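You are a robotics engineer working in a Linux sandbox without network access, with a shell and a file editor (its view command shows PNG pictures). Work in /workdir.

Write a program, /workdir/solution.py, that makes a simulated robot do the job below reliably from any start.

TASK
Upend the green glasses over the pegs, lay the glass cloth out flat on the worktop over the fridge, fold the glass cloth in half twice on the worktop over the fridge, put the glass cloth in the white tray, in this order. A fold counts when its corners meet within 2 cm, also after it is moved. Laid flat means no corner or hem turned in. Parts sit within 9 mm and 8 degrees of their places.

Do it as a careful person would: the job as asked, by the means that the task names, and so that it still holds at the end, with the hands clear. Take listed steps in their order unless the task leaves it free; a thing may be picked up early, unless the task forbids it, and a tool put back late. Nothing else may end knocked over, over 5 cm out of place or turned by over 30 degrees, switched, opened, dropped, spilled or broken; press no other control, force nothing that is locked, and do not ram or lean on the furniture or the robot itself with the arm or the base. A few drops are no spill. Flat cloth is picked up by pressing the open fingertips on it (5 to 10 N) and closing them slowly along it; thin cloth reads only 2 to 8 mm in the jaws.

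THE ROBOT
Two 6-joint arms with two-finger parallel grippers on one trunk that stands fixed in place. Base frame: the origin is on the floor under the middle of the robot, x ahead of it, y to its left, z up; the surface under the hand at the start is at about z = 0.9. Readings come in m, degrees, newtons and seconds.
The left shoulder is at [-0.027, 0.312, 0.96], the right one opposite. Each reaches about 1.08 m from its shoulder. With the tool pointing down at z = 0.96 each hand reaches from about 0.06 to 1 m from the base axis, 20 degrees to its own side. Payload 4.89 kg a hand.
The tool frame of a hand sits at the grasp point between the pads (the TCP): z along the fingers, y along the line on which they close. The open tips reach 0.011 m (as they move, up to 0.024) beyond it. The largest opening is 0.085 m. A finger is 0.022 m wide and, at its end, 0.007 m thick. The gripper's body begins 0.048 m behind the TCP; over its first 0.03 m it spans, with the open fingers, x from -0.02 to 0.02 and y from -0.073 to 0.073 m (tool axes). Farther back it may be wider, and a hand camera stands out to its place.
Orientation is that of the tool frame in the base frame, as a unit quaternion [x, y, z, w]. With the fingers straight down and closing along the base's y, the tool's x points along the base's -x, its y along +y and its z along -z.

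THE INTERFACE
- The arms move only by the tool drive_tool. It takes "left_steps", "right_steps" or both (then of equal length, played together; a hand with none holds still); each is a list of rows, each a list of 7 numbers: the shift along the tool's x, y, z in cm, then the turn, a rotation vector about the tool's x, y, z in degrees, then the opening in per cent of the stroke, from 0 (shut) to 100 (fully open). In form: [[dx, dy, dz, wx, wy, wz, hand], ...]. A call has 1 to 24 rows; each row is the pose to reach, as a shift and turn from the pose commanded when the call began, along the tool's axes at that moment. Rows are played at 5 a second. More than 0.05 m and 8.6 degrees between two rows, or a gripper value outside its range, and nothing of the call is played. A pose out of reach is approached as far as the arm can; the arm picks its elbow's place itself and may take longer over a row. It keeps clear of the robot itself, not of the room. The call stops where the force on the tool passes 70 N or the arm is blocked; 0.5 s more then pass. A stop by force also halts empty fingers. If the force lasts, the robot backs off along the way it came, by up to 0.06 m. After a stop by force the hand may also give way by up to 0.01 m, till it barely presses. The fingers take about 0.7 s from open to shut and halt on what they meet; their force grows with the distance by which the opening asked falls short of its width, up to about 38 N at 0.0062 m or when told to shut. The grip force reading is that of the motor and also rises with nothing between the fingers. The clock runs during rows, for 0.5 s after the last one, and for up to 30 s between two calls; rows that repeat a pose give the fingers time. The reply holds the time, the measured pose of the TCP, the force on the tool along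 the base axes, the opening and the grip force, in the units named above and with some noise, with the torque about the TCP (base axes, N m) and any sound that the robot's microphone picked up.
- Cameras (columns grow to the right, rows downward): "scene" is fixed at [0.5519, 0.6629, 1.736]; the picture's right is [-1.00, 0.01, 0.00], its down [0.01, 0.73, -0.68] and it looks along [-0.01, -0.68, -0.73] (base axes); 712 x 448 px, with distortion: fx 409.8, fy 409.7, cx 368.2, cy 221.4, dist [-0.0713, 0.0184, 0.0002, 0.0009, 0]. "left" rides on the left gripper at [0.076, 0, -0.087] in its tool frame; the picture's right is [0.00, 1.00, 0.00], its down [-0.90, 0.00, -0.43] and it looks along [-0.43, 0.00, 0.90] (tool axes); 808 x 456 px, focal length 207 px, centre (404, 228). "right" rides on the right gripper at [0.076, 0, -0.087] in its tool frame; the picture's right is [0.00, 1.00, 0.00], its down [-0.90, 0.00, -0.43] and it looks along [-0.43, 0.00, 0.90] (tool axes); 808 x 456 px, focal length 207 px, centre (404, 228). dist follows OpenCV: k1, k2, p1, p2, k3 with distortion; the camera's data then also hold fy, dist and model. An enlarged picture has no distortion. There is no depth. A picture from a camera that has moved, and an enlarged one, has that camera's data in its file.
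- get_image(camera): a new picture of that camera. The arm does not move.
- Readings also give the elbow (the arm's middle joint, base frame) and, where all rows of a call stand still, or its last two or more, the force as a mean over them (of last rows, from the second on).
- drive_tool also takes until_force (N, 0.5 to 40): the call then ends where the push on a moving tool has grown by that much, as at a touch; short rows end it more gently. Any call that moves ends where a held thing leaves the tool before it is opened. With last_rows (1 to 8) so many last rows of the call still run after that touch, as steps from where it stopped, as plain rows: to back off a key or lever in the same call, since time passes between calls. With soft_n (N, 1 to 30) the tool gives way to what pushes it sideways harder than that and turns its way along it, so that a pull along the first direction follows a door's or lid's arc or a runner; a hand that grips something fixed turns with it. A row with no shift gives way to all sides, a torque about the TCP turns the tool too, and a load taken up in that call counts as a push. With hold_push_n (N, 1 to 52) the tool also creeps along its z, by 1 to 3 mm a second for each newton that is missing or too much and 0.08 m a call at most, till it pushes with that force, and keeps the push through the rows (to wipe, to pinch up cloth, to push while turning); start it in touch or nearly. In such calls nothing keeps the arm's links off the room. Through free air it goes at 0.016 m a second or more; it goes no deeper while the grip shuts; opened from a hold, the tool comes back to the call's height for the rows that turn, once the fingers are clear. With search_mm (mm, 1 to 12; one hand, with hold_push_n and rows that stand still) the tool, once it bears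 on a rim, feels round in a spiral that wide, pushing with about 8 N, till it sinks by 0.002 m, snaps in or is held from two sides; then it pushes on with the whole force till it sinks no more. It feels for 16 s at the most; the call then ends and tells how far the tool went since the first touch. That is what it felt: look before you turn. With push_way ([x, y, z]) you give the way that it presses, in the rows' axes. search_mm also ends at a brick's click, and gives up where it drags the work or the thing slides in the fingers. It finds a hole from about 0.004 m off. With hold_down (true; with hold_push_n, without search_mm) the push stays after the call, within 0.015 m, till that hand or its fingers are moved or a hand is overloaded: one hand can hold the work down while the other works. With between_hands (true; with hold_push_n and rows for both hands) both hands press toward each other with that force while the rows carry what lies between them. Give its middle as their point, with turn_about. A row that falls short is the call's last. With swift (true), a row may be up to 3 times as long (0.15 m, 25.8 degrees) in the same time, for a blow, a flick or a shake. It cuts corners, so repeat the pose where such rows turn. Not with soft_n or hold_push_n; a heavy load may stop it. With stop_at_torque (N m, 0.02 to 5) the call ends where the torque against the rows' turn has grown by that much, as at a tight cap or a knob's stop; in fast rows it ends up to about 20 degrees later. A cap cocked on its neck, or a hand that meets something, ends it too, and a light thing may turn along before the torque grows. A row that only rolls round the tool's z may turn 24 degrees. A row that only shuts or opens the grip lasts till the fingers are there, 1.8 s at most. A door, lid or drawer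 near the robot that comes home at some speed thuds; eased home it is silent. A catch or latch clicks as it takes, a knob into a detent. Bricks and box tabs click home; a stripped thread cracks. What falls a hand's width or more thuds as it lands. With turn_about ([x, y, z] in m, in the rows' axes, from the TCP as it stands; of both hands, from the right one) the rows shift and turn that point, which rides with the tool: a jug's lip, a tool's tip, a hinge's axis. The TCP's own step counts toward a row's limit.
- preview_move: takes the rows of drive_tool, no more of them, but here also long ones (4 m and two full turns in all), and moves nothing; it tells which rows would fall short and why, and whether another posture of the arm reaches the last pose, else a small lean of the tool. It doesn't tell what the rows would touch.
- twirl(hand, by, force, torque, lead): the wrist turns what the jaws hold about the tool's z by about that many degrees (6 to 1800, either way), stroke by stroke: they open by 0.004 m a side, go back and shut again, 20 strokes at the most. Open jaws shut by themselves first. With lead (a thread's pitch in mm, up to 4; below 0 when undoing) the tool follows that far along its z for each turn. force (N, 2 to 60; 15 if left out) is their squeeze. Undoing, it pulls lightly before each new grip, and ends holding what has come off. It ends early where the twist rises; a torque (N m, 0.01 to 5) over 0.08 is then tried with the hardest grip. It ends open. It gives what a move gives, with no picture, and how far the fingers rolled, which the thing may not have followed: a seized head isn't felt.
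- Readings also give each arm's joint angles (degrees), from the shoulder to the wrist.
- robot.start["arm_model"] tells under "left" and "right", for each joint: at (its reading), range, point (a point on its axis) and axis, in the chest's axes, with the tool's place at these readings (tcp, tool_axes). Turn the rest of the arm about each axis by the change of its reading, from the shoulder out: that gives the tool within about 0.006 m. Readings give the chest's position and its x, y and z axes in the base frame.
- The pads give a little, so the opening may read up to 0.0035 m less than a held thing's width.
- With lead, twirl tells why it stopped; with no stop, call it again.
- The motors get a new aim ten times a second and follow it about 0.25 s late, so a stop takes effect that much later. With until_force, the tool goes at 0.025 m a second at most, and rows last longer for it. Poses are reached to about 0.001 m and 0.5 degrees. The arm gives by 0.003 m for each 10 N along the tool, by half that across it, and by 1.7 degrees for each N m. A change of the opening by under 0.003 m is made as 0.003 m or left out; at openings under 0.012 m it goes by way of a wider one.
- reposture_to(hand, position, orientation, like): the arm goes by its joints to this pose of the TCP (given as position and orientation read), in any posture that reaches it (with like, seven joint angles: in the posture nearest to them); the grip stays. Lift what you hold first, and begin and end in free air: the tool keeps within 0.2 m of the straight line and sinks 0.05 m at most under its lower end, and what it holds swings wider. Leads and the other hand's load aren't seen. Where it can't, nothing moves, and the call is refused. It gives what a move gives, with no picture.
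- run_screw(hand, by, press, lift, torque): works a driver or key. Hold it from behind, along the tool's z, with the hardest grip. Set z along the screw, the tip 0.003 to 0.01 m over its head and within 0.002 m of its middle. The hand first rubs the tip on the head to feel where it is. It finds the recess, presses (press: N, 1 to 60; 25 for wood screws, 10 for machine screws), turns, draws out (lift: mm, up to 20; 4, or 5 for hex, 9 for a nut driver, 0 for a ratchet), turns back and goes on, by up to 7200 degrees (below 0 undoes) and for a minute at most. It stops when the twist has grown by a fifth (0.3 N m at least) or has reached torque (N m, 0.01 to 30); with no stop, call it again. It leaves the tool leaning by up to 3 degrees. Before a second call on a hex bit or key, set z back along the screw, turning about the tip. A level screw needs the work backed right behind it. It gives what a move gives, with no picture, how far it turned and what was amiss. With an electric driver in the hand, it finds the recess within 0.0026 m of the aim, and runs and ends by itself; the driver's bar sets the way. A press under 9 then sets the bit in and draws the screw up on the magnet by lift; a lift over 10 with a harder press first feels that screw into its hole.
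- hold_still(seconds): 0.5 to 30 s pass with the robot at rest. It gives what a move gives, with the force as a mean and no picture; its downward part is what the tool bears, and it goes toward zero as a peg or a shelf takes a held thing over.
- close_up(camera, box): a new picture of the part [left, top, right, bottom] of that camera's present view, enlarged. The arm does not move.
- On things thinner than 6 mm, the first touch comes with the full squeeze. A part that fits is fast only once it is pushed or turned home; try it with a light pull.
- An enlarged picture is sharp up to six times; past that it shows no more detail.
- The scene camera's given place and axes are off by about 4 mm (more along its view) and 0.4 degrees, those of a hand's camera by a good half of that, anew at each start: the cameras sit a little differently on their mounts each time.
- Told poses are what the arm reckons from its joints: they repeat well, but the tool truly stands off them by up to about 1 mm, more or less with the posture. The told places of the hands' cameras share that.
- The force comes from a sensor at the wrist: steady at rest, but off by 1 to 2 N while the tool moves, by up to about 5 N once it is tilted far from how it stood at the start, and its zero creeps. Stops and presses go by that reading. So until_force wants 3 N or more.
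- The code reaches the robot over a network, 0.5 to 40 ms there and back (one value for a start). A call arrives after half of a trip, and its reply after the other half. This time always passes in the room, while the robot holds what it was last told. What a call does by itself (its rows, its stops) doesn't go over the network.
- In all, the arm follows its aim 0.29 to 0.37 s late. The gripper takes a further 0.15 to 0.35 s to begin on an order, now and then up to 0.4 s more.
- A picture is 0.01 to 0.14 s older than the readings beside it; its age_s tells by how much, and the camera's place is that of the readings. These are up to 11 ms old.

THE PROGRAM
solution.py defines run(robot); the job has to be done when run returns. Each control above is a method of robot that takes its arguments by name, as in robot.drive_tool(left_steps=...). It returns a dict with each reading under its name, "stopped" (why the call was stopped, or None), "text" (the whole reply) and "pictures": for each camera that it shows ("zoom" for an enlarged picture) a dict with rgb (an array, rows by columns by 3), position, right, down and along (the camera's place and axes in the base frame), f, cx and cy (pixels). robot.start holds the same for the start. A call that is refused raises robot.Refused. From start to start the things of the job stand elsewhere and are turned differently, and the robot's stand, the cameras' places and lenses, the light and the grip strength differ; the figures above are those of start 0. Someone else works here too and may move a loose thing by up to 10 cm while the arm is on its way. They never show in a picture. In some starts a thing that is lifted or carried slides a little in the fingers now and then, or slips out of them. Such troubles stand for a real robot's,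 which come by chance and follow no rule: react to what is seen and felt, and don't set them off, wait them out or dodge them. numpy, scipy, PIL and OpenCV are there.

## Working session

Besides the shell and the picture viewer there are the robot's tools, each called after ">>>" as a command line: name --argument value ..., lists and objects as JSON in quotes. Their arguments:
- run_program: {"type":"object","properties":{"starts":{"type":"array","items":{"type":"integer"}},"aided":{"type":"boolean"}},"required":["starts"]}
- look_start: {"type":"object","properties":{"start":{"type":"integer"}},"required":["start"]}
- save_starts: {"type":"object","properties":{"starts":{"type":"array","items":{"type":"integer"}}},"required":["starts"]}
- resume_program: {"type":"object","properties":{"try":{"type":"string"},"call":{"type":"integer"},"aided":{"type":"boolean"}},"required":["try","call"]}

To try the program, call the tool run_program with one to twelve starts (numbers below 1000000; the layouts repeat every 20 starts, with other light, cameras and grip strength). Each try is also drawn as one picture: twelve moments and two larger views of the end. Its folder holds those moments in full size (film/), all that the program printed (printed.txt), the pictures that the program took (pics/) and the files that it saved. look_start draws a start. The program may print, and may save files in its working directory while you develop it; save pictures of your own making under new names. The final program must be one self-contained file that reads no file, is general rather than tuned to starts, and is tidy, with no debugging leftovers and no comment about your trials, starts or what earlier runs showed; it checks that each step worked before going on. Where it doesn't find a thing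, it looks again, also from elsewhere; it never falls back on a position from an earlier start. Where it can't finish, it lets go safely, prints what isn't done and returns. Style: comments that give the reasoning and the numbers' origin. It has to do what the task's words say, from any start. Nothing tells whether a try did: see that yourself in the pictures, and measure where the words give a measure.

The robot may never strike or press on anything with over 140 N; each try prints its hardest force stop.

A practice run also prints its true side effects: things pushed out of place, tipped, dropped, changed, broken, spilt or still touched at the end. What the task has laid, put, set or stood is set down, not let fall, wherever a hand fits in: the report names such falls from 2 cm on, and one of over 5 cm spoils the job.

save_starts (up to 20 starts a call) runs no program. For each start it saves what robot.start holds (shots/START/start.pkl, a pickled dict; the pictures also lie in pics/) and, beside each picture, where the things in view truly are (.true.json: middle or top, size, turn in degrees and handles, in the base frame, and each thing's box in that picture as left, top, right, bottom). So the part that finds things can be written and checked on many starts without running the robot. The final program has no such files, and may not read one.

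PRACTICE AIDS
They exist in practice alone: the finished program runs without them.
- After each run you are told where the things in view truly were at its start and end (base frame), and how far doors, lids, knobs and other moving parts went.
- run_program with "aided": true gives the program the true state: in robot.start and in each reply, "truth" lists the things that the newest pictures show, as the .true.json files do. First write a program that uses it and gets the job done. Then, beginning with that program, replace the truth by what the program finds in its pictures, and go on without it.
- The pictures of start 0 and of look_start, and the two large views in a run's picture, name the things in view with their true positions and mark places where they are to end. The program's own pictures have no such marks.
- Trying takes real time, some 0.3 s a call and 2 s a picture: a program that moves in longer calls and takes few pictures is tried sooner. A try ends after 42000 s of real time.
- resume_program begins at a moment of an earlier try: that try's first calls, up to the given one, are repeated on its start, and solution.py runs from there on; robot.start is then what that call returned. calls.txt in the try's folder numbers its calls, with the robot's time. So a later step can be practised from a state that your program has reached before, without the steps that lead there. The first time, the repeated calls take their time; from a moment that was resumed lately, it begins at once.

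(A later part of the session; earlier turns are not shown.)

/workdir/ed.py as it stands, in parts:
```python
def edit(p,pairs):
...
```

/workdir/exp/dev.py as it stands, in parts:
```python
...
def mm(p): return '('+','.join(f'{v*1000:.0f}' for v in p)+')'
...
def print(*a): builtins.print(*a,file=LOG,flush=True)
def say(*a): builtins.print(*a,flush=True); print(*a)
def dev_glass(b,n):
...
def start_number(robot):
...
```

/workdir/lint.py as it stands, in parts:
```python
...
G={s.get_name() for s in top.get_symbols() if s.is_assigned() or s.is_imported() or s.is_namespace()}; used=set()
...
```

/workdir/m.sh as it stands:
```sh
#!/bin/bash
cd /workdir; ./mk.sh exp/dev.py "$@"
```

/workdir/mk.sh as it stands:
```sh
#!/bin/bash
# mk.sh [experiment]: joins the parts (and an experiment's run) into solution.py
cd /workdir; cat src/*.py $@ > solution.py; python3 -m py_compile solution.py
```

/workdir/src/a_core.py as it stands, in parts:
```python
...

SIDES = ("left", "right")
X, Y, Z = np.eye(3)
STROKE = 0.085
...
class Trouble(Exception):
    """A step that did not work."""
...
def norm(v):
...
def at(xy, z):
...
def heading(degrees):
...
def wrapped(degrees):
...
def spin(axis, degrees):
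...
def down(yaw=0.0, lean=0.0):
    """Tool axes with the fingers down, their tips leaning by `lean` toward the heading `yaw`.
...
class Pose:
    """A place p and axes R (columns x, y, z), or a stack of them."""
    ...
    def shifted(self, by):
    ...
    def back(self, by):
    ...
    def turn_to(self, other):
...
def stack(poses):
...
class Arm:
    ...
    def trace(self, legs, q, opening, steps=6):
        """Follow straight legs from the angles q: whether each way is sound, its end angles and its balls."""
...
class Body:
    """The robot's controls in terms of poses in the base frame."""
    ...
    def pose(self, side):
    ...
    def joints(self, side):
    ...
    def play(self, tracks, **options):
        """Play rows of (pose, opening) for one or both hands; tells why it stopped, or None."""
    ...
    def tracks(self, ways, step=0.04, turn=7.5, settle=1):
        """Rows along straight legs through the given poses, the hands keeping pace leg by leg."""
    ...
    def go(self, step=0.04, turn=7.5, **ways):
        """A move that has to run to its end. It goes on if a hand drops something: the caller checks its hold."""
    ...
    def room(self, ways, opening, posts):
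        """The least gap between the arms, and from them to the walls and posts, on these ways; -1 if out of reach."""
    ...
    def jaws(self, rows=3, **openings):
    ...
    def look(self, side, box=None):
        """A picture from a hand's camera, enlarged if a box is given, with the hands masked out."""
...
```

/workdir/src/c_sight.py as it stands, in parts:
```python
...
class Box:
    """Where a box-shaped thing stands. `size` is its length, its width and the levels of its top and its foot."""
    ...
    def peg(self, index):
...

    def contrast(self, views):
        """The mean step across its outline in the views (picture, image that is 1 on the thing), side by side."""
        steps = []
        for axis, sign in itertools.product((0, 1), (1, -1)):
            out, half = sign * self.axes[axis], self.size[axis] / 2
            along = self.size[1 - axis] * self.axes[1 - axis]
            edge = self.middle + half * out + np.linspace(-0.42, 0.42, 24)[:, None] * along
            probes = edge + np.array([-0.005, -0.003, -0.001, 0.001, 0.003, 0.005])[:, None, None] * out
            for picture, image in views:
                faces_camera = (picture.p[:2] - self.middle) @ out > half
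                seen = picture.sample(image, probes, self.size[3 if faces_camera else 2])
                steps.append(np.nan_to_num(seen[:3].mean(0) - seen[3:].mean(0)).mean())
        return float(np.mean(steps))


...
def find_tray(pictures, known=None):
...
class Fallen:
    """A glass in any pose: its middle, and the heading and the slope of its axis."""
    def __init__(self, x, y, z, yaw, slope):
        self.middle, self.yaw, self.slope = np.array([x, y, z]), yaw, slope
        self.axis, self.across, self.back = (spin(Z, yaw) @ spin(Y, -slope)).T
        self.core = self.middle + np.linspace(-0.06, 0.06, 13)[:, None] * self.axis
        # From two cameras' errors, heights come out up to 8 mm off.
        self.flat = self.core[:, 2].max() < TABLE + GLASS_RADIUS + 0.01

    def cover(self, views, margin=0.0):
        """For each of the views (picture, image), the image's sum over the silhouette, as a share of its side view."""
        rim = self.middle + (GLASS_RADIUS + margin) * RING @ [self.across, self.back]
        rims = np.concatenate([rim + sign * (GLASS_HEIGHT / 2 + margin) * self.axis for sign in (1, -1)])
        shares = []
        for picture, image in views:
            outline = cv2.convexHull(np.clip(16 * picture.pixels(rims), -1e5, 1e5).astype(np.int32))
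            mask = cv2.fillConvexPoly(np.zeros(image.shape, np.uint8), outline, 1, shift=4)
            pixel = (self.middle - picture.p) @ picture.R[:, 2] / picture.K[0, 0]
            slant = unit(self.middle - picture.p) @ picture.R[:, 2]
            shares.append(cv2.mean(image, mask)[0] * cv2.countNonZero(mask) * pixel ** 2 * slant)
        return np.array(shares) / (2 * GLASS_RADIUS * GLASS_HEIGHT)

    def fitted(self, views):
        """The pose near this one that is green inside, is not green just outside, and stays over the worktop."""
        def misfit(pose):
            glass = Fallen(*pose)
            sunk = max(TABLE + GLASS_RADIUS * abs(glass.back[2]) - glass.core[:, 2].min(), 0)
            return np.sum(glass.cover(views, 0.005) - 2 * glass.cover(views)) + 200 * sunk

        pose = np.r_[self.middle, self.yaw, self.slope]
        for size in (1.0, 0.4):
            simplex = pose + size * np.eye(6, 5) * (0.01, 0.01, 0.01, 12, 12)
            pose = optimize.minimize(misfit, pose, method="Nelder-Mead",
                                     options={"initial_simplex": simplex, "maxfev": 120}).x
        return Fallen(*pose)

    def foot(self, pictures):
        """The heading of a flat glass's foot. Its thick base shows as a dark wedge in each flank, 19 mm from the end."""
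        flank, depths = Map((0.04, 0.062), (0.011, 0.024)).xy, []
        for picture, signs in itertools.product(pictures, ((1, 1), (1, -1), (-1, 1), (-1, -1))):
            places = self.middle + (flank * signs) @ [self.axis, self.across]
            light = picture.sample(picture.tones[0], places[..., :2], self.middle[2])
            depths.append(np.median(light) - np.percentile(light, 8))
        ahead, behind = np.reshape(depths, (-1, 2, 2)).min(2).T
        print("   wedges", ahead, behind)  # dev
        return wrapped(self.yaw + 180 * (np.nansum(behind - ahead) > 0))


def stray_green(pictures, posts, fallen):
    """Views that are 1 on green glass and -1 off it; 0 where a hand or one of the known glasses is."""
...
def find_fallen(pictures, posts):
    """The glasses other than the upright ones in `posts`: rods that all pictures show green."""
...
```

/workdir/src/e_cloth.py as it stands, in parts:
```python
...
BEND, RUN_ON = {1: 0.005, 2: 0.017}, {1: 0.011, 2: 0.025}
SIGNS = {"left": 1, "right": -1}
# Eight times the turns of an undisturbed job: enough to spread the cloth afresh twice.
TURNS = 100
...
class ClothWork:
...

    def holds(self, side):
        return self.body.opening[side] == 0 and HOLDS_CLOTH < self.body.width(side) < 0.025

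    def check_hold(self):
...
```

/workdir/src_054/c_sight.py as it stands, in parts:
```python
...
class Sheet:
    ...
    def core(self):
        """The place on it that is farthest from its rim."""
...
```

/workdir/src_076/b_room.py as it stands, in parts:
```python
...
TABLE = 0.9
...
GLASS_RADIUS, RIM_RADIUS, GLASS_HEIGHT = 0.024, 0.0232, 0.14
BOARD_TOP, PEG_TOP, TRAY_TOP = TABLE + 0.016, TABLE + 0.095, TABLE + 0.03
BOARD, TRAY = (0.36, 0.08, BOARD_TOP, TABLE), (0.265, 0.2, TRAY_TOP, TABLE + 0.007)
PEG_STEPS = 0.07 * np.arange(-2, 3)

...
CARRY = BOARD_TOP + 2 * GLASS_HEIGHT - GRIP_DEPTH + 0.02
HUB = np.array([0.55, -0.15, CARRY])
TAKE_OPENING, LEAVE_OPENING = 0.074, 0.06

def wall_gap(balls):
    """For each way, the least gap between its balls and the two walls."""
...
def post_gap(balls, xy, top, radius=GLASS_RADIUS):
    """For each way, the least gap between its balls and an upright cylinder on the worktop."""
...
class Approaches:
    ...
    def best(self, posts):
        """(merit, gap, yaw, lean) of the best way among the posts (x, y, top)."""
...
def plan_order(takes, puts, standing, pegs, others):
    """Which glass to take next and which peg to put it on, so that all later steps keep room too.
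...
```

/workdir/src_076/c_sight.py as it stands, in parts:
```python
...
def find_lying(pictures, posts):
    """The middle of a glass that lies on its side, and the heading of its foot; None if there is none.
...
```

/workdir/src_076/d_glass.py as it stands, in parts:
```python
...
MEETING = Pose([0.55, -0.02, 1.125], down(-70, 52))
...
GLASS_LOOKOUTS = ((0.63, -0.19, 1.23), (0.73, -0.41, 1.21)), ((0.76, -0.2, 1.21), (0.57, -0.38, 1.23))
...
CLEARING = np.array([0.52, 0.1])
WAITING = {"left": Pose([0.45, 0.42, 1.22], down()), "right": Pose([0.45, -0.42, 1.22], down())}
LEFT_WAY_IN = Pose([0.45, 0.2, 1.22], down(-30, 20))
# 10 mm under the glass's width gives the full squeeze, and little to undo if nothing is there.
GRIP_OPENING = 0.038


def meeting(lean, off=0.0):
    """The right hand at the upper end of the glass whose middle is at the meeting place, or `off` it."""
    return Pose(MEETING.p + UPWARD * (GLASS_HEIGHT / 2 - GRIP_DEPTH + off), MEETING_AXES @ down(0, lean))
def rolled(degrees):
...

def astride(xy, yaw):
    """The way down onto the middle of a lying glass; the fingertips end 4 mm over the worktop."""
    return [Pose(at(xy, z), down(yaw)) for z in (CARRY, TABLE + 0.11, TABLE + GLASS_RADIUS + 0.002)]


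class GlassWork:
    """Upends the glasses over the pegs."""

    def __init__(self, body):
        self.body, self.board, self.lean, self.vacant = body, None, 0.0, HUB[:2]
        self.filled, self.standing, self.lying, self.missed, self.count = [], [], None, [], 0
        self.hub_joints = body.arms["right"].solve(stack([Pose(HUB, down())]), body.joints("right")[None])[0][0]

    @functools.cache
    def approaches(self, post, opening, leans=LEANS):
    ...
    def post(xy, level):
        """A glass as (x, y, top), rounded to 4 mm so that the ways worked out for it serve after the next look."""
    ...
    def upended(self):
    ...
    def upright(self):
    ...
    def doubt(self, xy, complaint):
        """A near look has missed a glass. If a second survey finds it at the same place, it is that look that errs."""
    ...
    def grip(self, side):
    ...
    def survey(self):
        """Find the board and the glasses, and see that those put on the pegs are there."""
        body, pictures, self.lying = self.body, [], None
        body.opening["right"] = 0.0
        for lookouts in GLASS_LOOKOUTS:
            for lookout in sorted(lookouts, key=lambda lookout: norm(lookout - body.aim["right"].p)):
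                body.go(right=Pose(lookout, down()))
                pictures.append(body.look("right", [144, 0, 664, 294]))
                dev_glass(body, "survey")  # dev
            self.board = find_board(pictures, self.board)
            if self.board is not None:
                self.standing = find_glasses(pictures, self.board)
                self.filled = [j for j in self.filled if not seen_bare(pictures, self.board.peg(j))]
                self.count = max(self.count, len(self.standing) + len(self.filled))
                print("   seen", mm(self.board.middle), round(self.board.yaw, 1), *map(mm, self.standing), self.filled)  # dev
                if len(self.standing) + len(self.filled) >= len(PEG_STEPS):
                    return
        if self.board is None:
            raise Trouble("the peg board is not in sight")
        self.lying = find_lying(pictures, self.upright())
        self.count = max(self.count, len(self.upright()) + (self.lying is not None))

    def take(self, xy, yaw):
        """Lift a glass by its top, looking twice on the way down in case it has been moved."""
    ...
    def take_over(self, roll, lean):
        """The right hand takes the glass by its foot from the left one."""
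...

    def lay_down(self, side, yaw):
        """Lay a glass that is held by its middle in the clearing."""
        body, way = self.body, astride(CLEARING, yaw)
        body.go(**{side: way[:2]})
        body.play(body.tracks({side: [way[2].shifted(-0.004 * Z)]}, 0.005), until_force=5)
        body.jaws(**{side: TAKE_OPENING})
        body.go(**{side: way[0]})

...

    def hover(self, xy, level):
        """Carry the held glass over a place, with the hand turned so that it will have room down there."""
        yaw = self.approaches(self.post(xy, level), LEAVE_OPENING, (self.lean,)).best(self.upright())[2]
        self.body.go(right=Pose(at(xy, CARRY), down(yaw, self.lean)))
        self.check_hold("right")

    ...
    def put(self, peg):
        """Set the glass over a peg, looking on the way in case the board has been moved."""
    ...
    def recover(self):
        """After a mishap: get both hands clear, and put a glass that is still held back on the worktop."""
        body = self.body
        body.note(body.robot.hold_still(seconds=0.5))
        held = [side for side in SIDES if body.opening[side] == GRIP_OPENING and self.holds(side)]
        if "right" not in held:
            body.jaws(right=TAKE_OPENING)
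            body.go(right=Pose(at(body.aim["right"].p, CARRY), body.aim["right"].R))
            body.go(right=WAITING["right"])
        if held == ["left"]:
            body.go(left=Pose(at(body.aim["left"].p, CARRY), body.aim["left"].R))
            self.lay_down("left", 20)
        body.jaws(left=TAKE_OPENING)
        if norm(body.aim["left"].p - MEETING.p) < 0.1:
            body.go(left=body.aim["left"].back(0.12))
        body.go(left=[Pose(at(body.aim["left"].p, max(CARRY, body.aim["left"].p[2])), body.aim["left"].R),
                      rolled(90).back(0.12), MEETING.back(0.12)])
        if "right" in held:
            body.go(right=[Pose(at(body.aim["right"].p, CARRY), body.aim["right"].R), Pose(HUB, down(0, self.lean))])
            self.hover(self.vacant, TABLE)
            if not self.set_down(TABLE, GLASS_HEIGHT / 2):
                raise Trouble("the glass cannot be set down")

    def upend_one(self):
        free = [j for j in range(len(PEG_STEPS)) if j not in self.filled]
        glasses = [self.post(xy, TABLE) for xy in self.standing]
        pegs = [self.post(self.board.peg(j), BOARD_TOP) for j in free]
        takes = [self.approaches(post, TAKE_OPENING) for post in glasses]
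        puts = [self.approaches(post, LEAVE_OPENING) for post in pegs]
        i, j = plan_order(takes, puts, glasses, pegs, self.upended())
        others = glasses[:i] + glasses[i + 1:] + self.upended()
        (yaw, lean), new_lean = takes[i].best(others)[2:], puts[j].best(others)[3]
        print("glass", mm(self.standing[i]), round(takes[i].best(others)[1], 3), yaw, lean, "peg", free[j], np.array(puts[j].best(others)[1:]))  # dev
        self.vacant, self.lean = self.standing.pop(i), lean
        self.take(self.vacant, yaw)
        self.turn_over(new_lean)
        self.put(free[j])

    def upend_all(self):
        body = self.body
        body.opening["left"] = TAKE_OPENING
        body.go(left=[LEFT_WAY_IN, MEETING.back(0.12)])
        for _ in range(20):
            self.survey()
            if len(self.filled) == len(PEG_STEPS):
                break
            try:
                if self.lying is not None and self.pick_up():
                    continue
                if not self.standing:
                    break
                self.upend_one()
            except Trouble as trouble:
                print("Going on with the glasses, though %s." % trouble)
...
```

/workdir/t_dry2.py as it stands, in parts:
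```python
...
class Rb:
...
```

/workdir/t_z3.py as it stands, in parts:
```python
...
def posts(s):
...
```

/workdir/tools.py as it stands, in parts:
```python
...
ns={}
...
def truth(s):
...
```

```bash
cd /workdir && python - <<'E'
from ed import edit
s=open('src/d_glass.py').read()
a=s.index('    def lay_down(self'); b=s.index('    def hover(self')
new='''    def lay_down(self, side, lean=0.0):
        """Lay a glass in the clearing; at this lean the hand holds it level."""
        body, R = self.body, down(20 * SIGNS[side], lean)
        over, near, on = [Pose(at(CLEARING, z), R) for z in (CARRY, TABLE + 0.11, TABLE + GLASS_RADIUS - 0.002)]
        body.go(**{side: [over, near]})
        body.play(body.tracks({side: [on]}, 0.005), until_force=5)
        body.jaws(**{side: TAKE_OPENING})
        body.go(**{side: over})

    def grasp(self, side, glass):
        """(gap, way, lean, flip) for a hand's best way to a fallen glass; the angles are against the glass's axes."""
        body, axes = self.body, np.array([glass.axis, glass.across, glass.back]).T
        grasps = np.array(list(itertools.product(*GRASPS[side], (0, 180))))
        on = stack([Pose(glass.middle + along * glass.axis, axes @ spin(X, roll) @ down(flip, lean)).back(shy)
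                    for along, shy, roll, lean, flip in grasps])
        steep = on.R[:, 2, 2] < -0.55
        grasps, on = grasps[steep], on[steep]
        start = stack([Pose(at(glass.middle, CARRY), down(20 * SIGNS[side]))] * len(grasps))
        way = [start, Pose(on.back(0.06).p * (1, 1, 0) + CARRY * Z, on.R), on.back(0.06), on]
        sound, _, balls = body.arms[side].trace(way, body.joints(side), FALLEN_OPENING, steps=3)
        # The worktop's level is known 3 mm better than the places of the things on it.
        gaps = [np.where(sound, wall_gap(balls), -0.1), (balls[0][..., 2] - balls[1]).min(1) - TABLE + 0.003]
        gaps += [post_gap(balls, np.array(post), post[2]) for post in self.upright()]
        gaps += [post_gap(balls, self.board.peg(j), PEG_TOP, PEG_RADIUS) for j in self.free_pegs()]
        gaps += [thing.gap(balls) for thing in (self.board, self.tray, *self.fallen) if thing is not None]
        cost = np.exp(-np.array(gaps) / 0.004).sum(0) + np.abs(grasps[:, :4]) @ (2, 10, 0.002, 0.002)
        i = np.argmin(cost + 0.01 * np.linalg.norm(start.turn_to(on), axis=1))
        return np.min(gaps, 0)[i], [leg[i] for leg in way], *grasps[i, 3:]

    def pick_up(self):
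        """Take up a fallen glass, the uppermost first; False if neither hand has room at any.

        The left hand holds it as it does in turning one over. What it cannot take so, the right hand lays out for it.
        """
        body = self.body
        for glass, side in itertools.product(sorted(self.fallen, key=lambda glass: -glass.middle[2]), SIDES):
            if side == "right" or glass.flat:
                (gap, way, lean, flip), other = self.grasp(side, glass), SIDES[side == "left"]
                say("   grasp", side, mm(glass.middle), round(glass.yaw), round(glass.slope), round(gap, 3), lean, mm(way[3].p - glass.middle))  # dev
                # While glasses stand, upending them may make more room; after that the hand has to feel its way in.
                if gap > (0.003 if self.standing else -0.004) and body.room(
                        {side: [body.aim[side], *way], other: [WAITING[other]]}, FALLEN_OPENING, []) > 0.002:
                    break
        else:
            return False
        body.opening.update(left=FALLEN_OPENING, right=FALLEN_OPENING)
        body.go(**{other: WAITING[other]})
        body.go(**{side: way[:2]})
        if glass.cover(stray_green([body.look(side)], [], []))[0] < 0.3:
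            self.doubt(glass.middle[:2], "the fallen glass has rolled away")
        dev_glass(body, "astride")  # dev
        body.go(**{side: way[2]})
        body.play(body.tracks({side: way[3:]}, 0.01), until_force=6)
        if norm(body.pose(side).p - way[3].p) > 0.01:
            body.go(**{side: way[2]})
            raise Trouble("the fingers met something beside the fallen glass")
        self.grip(side)
        self.fallen.remove(glass)
        body.go(**{side: [way[3].shifted(0.02 * Z), Pose(at(way[3].p, CARRY), way[3].R), way[0]]})
        self.check_hold(side)
        if side == "right":
            self.lay_down(side, lean)
            body.go(right=Pose(HUB, down()))
            body.opening["left"] = TAKE_OPENING
            body.go(left=[LEFT_WAY_IN, MEETING.back(0.12)])
            return True
        roll = 180 * (abs(wrapped(glass.yaw + flip - glass.foot(self.pictures))) > 90)
        free = {j: self.post(self.board.peg(j), BOARD_TOP) for j in self.free_pegs()}
        (*_, lean), peg = max((self.approaches(free[j], LEAVE_OPENING).best(self.in_the_way()), j) for j in free)
        body.opening["right"] = TAKE_OPENING
        body.go(left=[rolled(90).back(0.06), rolled(roll).back(0.06), rolled(roll)])
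        body.go(right=[Pose(HUB + (0, -0.1, 0.05), down(0, lean)), meeting(lean, 0.09)])
        self.take_over(roll, lean)
        self.put(peg)
        return True

'''
s=s[:a]+new+s[b:]
a=s.index('def astride('); b=s.index('class GlassWork')
s=s[:a]+s[b:]
open('src/d_glass.py','w').write(s)
edit('src/d_glass.py',[('''GRIP_OPENING = 0.038
''','''GRIP_OPENING = 0.038
# How each hand may take a fallen glass: how far along it, how far short of its axis, rolled and leaning by how much.
GRASPS = {"left": ([0], [0.002], [0], [0]),
          "right": (np.linspace(-0.05, 0.05, 5), (0.002, 0.011), range(-168, 181, 12), range(-45, 46, 15))}
'''),
('''        self.body, self.board, self.lean, self.vacant = body, None, 0.0, HUB[:2]
        self.filled, self.standing, self.lying, self.missed, self.count = [], [], None, [], 0
''','''        self.body, self.board, self.tray, self.lean, self.vacant = body, None, None, 0.0, HUB[:2]
        self.filled, self.standing, self.fallen, self.missed, self.pictures, self.count = [], [], [], [], [], 0
'''),
('''    def holds(self, side):''','''    def in_the_way(self):
        """The glasses as posts, with three of them under each fallen one."""
        fallen = [tuple(place + GLASS_RADIUS * Z) for glass in self.fallen for place in glass.core[::6]]
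        return self.upright() + fallen

    def free_pegs(self):
        return [j for j in range(len(PEG_STEPS)) if j not in self.filled]

    def holds(self, side):'''),
('''        body, pictures, self.lying = self.body, [], None
''','''        body, pictures, self.fallen = self.body, [], []
'''),
('''        self.lying = find_lying(pictures, self.upright())
        self.count = max(self.count, len(self.upright()) + (self.lying is not None))
''','''        self.tray, self.pictures = find_tray(pictures, self.tray), pictures
        for glass in find_fallen(pictures, self.upright()):
            # One that has slipped from the fingers over its peg is where it belongs.
            pegs = [j for j in self.free_pegs() if np.abs(glass.core[:, :2] - self.board.peg(j)).max() < 0.016]
            if pegs and glass.middle[2] < PEG_TOP + 0.01:
                self.filled += pegs
            else:
                self.fallen.append(glass)
        self.count = max(self.count, len(self.upright()) + len(self.fallen))
'''),
('''(self.lean,)).best(self.upright())[2]''','''(self.lean,)).best(self.in_the_way())[2]'''),
('''self.lay_down("left", 20)''','''self.lay_down("left")'''),
('''        free = [j for j in range(len(PEG_STEPS)) if j not in self.filled]
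        glasses = [self.post(xy, TABLE) for xy in self.standing]
''','''        free, posts = self.open_pegs(), self.in_the_way()
        glasses = posts[:len(self.standing)]
'''),
('''        i, j = plan_order(takes, puts, glasses, pegs, self.upended())
        others = glasses[:i] + glasses[i + 1:] + self.upended()
''','''        i, j = plan_order(takes, puts, glasses, pegs, posts[len(glasses):])
        others = posts[:i] + posts[i + 1:]
'''),
('''if self.lying is not None and self.pick_up():''','''if self.pick_up():'''),
('''BOARD_TOP) for j in self.free_pegs()}''','''BOARD_TOP) for j in self.open_pegs()}'''),
('''    def holds(self, side):''','''    def open_pegs(self):
        """The free pegs that no fallen glass lies against, or else all the free ones."""
        places, free = [place[:2] for glass in self.fallen for place in glass.core], self.free_pegs()
        return [j for j in free if all(norm(place - self.board.peg(j)) > 2 * GLASS_RADIUS for place in places)] or free

    def holds(self, side):'''),
])
edit('src/c_sight.py',[('''    def contrast(self, views):''','''    def gap(self, balls):
        """For each way, the least gap between its balls and the box's sides."""
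        middles, radii = balls
        out = np.abs((middles[..., :2] - self.middle) @ self.axes.T) - np.array(self.size[:2]) / 2
        aside = np.maximum(np.linalg.norm(np.maximum(out, 0), axis=-1), -out.max(-1))
        return (np.hypot(aside, np.maximum(middles[..., 2] - self.size[2], 0)) - radii).min(-1)

    def contrast(self, views):'''),
('''    def cover(self, views''','''    def gap(self, balls):
        """For each way, the least gap between its balls and the glass."""
        off, radii = balls[0] - self.middle, balls[1]
        aside = np.maximum(np.hypot(off @ self.across, off @ self.back) - GLASS_RADIUS, 0)
        return (np.hypot(aside, np.maximum(np.abs(off @ self.axis) - GLASS_HEIGHT / 2, 0)) - radii).min(-1)

    def cover(self, views'''),
('''        # From two cameras' errors, heights come out up to 8 mm off.
        self.flat = self.core[:, 2].max() < TABLE + GLASS_RADIUS + 0.01
''','''        # From the camera's errors, heights come out up to 8 mm off.
        self.flat = self.core[:, 2].max() < TABLE + GLASS_RADIUS + 0.009
'''),
('''        return Fallen(*pose)

''','''        return Fallen(*pose[:2], TABLE + GLASS_RADIUS, pose[3], 0) if Fallen(*pose).flat else Fallen(*pose)

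'''),
('''        """The heading of a flat glass's foot. Its thick base shows as a dark wedge in each flank, 19 mm from the end."""''',
'''        """The heading of a flat glass's foot: the thick base makes a dark wedge in each flank, 19 mm from the end."""''')])
edit('src/b_room.py',[("TAKE_OPENING, LEAVE_OPENING = 0.074, 0.06","TAKE_OPENING, FALLEN_OPENING, LEAVE_OPENING = 0.074, 0.064, 0.06"),
("PEG_STEPS = 0.07 * np.arange(-2, 3)","PEG_STEPS, PEG_RADIUS = 0.07 * np.arange(-2, 3), 0.013")])
edit('src/e_cloth.py',[('SIGNS = {"left": 1, "right": -1}\n','')])
edit('src/a_core.py',[('SIDES = ("left", "right")\n','SIDES, SIGNS = ("left", "right"), {"left": 1, "right": -1}\n')])
E
./final.sh; python lint.py | grep -v 'unused local'; cat tools.py | head -40
cat > t_fc.py <<'E'
# reachability of lying glasses
from t_dry2 import *
import builtins,time
from multiprocessing import Pool
ns['say']=ns['print']=ns['dev_glass']=lambda *a:None
def one(k):
    r=np.random.default_rng(k); T=truth(k%20); R=Rb(); B=R.B=Body(R); G=GlassWork(B)
    B.go(left=[LEFT_WAY_IN, MEETING.back(0.12)]); B.go(right=Pose(GLASS_LOOKOUTS[1][1],down()))
    G.board=Box(BOARD,*T['board']['centre'][:2],T['board']['yaw']); G.tray=Box(TRAY,*T['tray']['centre'][:2],T['tray']['yaw'])
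    G.filled=list(r.permutation(5)[:4]); xy=np.array(T['glasses'][r.integers(5)][:2]) if not isinstance(T['glasses'][0],dict) else np.array(T['glasses'][r.integers(5)]['centre'][:2])
    yaw=r.uniform(-180,180); xy=xy+r.normal(0,.012,2)-heading(yaw)[:2]*r.uniform(0,.04)
    last=None
    for slope in range(90,-1,-3):
        g=Fallen(0,0,0,yaw,slope); g=Fallen(*(at(xy,TABLE)+.024*heading(yaw)+.07*g.axis+.024*g.back),yaw,slope); b=(g.core[None,1:-1],np.full(11,.024))
        gap=min([wall_gap(b)[0],G.board.gap(b)[0],G.tray.gap(b)[0]]+[post_gap(b,np.array(p),p[2])[0] for p in G.upright()]+[post_gap(b,G.board.peg(j),PEG_TOP,.013)[0] for j in G.free_pegs()])
        if gap<0: break
        last=g
    if last is None or last.slope>68: return None
    G.fallen=[last]; t=time.process_time(); gap,way,lean,flip=G.grasp('right',last); t=time.process_time()-t
    return k,ns['mm'](last.middle),round(yaw),last.slope,round(gap*1000),lean,round(t,1),round(B.room({'right':[B.aim['right'],*way],'left':[WAITING['left']]},.064,[]),3)
if __name__=='__main__':
    out=[o for o in Pool(4).map(one,range(120)) if o]
    builtins.print(len(out),np.percentile([o[4] for o in out],[5,10,25,50]),max(o[6] for o in out))
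    for o in out:
        if o[4]<4 or o[7]<.003: builtins.print(*o)
    R=Rb(); B=R.B=Body(R); G=GlassWork(B); B.go(left=WAITING['left'])
    for lean in (-45,0,45):
        B.go(right=Pose([.7,-.4,CARRY],down(-20))); R_=down(-20,lean); builtins.print(lean,B.room({'right':[Pose(at(CLEARING,z),R_) for z in (CARRY,.922)]},.05,[])); G.lay_down('right',lean)
E
python t_fc.py
```

```text
2021 solution.py
unused globals {'run'}
[]
import json,glob,pickle,sys,cv2,numpy as np
ns={}
for f in sorted(glob.glob('/workdir/src/*.py')): exec(compile(open(f).read(),f,'exec'),ns)
globals().update({k:v for k,v in ns.items() if not k.startswith('__')})
def load(f):
    f=f.replace('.png','').replace('.json','')
    d=json.load(open(f+'.json')); d['rgb']=cv2.imread(f+'.png')[:,:,::-1]
    return Picture(d)
def draw(im,pic,pts,col=(0,255,255),k=1,closed=True):
    px=(pic.pixels(pts)+0.5)*k-0.5
    cv2.polylines(im,[np.round(px*16).astype(np.int32)],closed,col,1,cv2.LINE_AA,4)
def ring(c,r,n=40):
    a=np.linspace(0,2*np.pi,n,endpoint=False); return np.array(c)+r*np.c_[np.cos(a),np.sin(a),0*a]
def big(pic,k=2):
    return cv2.resize(pic.rgb[:,:,::-1],None,fx=k,fy=k,interpolation=cv2.INTER_CUBIC)
def truth(s):
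    T={}
    for c in ['scene','right','left']:
        for t in json.load(open(f'/workdir/shots/{s%20}/pics/000_{c}.true.json'))['things']:
            T[t['name']+str(t.get('centre',''))]=t
    T=list(T.values())
    return dict(glasses=np.array([t['centre'] for t in T if 'juice' in t['name']]),board=[t for t in T if t['name']=='peg board'][0],tray=[t for t in T if t['name']=='white tray'][0])
def plan(pic,x0,x1,y0,y1,k=2000,z=0.901):
    """rectified top view: image right=+y, down=+x"""
    yy,xx=np.meshgrid(np.arange(y0,y1,1/k),np.arange(x0,x1,1/k))
    m=pic.pixels(np.stack([xx,yy,0*xx+z],-1)).astype(np.float32)
    return cv2.remap(pic.rgb[:,:,::-1],m[...,0],m[...,1],cv2.INTER_CUBIC)
def pics(run,kind=''):
    return [f for f in sorted(glob.glob(f'/workdir/runs/{run:03d}_*/pics/*{kind}*.png'),key=lambda f:int(f.split('/')[-1].split('_')[0]))]
114 [-77.4 -63.  -15.    7. ] 1.2
3 [772. -57. 924.] 30 0 -100 0.0 1.2 -1.0
4 [ 656. -555.  961.] -151 36 -87 15.0 0.9 -0.087
5 [ 691. -438.  924.] -77 0 2 0.0 1.0 0.002
7 [ 676. -456.  924.] -99 0 -10 0.0 1.0 -0.01
10 [ 673. -458.  924.] -126 0 -12 0.0 1.0 -0.012
13 [ 707. -545.  972.] -86 57 -83 -15.0 0.8 -0.083
16 [ 733. -497.  931.] -55 6 -47 0.0 1.1 -0.047
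20 [ 769. -515.  924.] 8 0 -64 0.0 1.1 -0.064
21 [ 613. -486.  958.] -148 33 -29 0.0 0.7 -0.029
22 [ 739. -490.  924.] 55 0 -42 0.0 1.1 -0.042
28 [ 631. -526.  953.] -168 27 -62 0.0 0.8 -0.062
33 [ 672. -539.  970.] -88 51 -76 0.0 0.8 -0.076
35 [ 662. -493.  938.] 161 12 -39 15.0 0.9 -0.039
36 [ 701. -476.  924.] 66 0 -28 0.0 1.1 -0.028
41 [ 734. -517.  924.] 37 0 -63 -15.0 1.1 -0.063
53 [ 635. -507.  950.] 156 24 -48 0.0 0.9 -0.048
59 [ 702. -517.  924.] -44 0 -61 0.0 1.1 -0.061
62 [ 687. -521.  924.] -76 0 -63 0.0 1.0 -0.063
63 [ 800. -518.  924.] 2 0 -68 0.0 1.1 -0.068
66 [ 766. -457.  924.] -10 0 -16 0.0 1.1 -0.016
74 [ 700. -492.  956.] 61 30 -41 -15.0 0.9 -0.041
79 [ 619. -541.  947.] -167 21 -72 0.0 0.9 -0.072
81 [ 768. -494.  935.] 40 9 -47 0.0 1.1 -0.047
82 [ 623. -522.  961.] 173 36 -58 0.0 0.8 -0.058
83 [ 727. -487.  924.] -69 0 -39 0.0 1.2 -0.039
91 [ 748. -542.  968.] -75 48 -84 0.0 0.9 -0.084
96 [ 725. -538.  958.] 11 33 -80 0.0 1.0 -0.08
102 [ 688. -536.  963.] -73 39 -75 0.0 0.9 -0.075
105 [ 737. -486.  924.] -37 0 -39 0.0 1.2 -0.039
109 [ 768. -510.  924.] -61 0 -60 15.0 1.1 -0.06
110 [ 711. -466.  924.] -94 0 -20 0.0 1.1 -0.02
119 [ 647. -548.  968.] -128 48 -80 0.0 0.7 -0.08
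-45 -1.0
   unsound right [0.52 0.1  1.01] [[ 27.  93. -52.   6.  59.  37.]]
   unsound right [0.52 0.1  0.92] [[ 27. 103. -61.   8.  59.  37.]]
   unsound right [0.52 0.1  0.92] [[ 27. 103. -61.   8.  59.  37.]]
   unsound right [0.52 0.1  1.2 ] [[ 27.  65. -20.  11.  59.  37.]]
   unsound right [ 0.7 -0.4  1.2] [[-10.  76. -59.  17.  90.  10.]]
0 -1.0
   unsound right [0.52 0.1  1.01] [[ 37.  99. -75.  24.  90.  57.]]
   unsound right [0.52 0.1  0.92] [[ 37. 110. -82.  28.  90.  57.]]
   unsound right [0.52 0.1  0.92] [[ 37. 110. -82.  28.  90.  57.]]
   unsound right [0.52 0.1  1.2 ] [[ 37.  72. -45.  27.  90.  57.]]
   unsound right [ 0.7 -0.4  1.2] [[-10.  76. -59.  17.  90.  10.]]
45 -1.0
   unsound right [0.52 0.1  1.01] [[ 51. 114. -91.  41. 132.  64.]]
   unsound right [0.52 0.1  0.92] [[ 51. 124. -95.  47. 132.  64.]]
   unsound right [0.52 0.1  0.92] [[ 51. 124. -95.  47. 132.  64.]]
   unsound right [0.52 0.1  1.2 ] [[ 51.  89. -72.  36. 132.  64.]]
```

```bash
cd /workdir && python - <<'E'
from ed import edit
edit('src/d_glass.py',[('''stack([Pose(at(glass.middle, CARRY), down(20 * SIGNS[side]))] * len(grasps))''','''stack([Pose(HUB * (1, -SIGNS[side], 1), down(20 * SIGNS[side]))] * len(grasps))'''),
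('''        """Lay a glass in the clearing; at this lean the hand holds it level."""
        body, R = self.body, down(20 * SIGNS[side], lean)''','''        """Lay a glass in the clearing. At this lean the hand holds it level; one that leans back turns, for reach."""
        body, R = self.body, down(20 * SIGNS[side] + 2 * min(lean, 0), lean)''')])
E
sed -i "s/B.go(right=Pose(\[.7,-.4,CARRY\],down(-20))); R_=down(-20,lean)/B.go(right=Pose(HUB,down(-20))); R_=down(-20+2*min(lean,0),lean)/; s/range(120)/range(240)/" t_fc.py; python t_fc.py
```

```text
226 [7. 7. 7. 7.] 1.2
20 [ 769. -515.  924.] 8 0 3 0.0 1.1 0.02
63 [ 800. -518.  924.] 2 0 3 0.0 1.2 0.018
152 [ 745. -519.  924.] 14 0 3 0.0 1.1 0.016
208 [ 655. -469.  924.] 104 0 3 30.0 0.9 0.047
232 [ 661. -436.  924.] -83 0 2 15.0 1.0 0.023
234 [ 704. -568.  973.] 1 63 2 -30.0 0.7 0.002
-45 0.1287600923113621
0 0.14205015936101334
45 0.13038538423251111
```

```bash
cd /workdir && cat > exp/e52.py <<'E'

def run(robot):
    n=start_number(robot); r=np.random.default_rng(n); b=Body(robot); G=GlassWork(b); drops=set(r.permutation(5)[:2]); count=[0]
    grip=G.grip; take=G.take; armed=[False]
    def take2(xy,yaw):
        armed[0]=count[0] in drops; count[0]+=1; take(xy,yaw)
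    def grip2(side):
        grip(side)
        if armed[0]:
            armed[0]=False; up=b.aim['right'].shifted(.018*Z)
            for _ in range(30):
                a=r.uniform(-180,180); P=Pose(up.p+.03*heading(a),spin(heading(a+90),27)@up.R)
                if b.room({'right':[up,P,P.shifted(.06*Z)]},.07,G.upright())>.002: break
            else: return
            say('TOPPLE',mm(up.p),round(a)); b.go(right=[up,P]); b.jaws(right=.066); b.go(right=P.shifted(.07*Z)); b.go(right=up.shifted(.1*Z)); raise Trouble('toppled')
    G.grip=grip2; G.take=take2
    try: G.upend_all(); say('Done',round(b.last['time']))
    except Exception as e: say('TROUBLE',repr(e)[:100]); print(traceback.format_exc()[-900:])
E
./m.sh exp/e52.py
```

```text
(no output)
```

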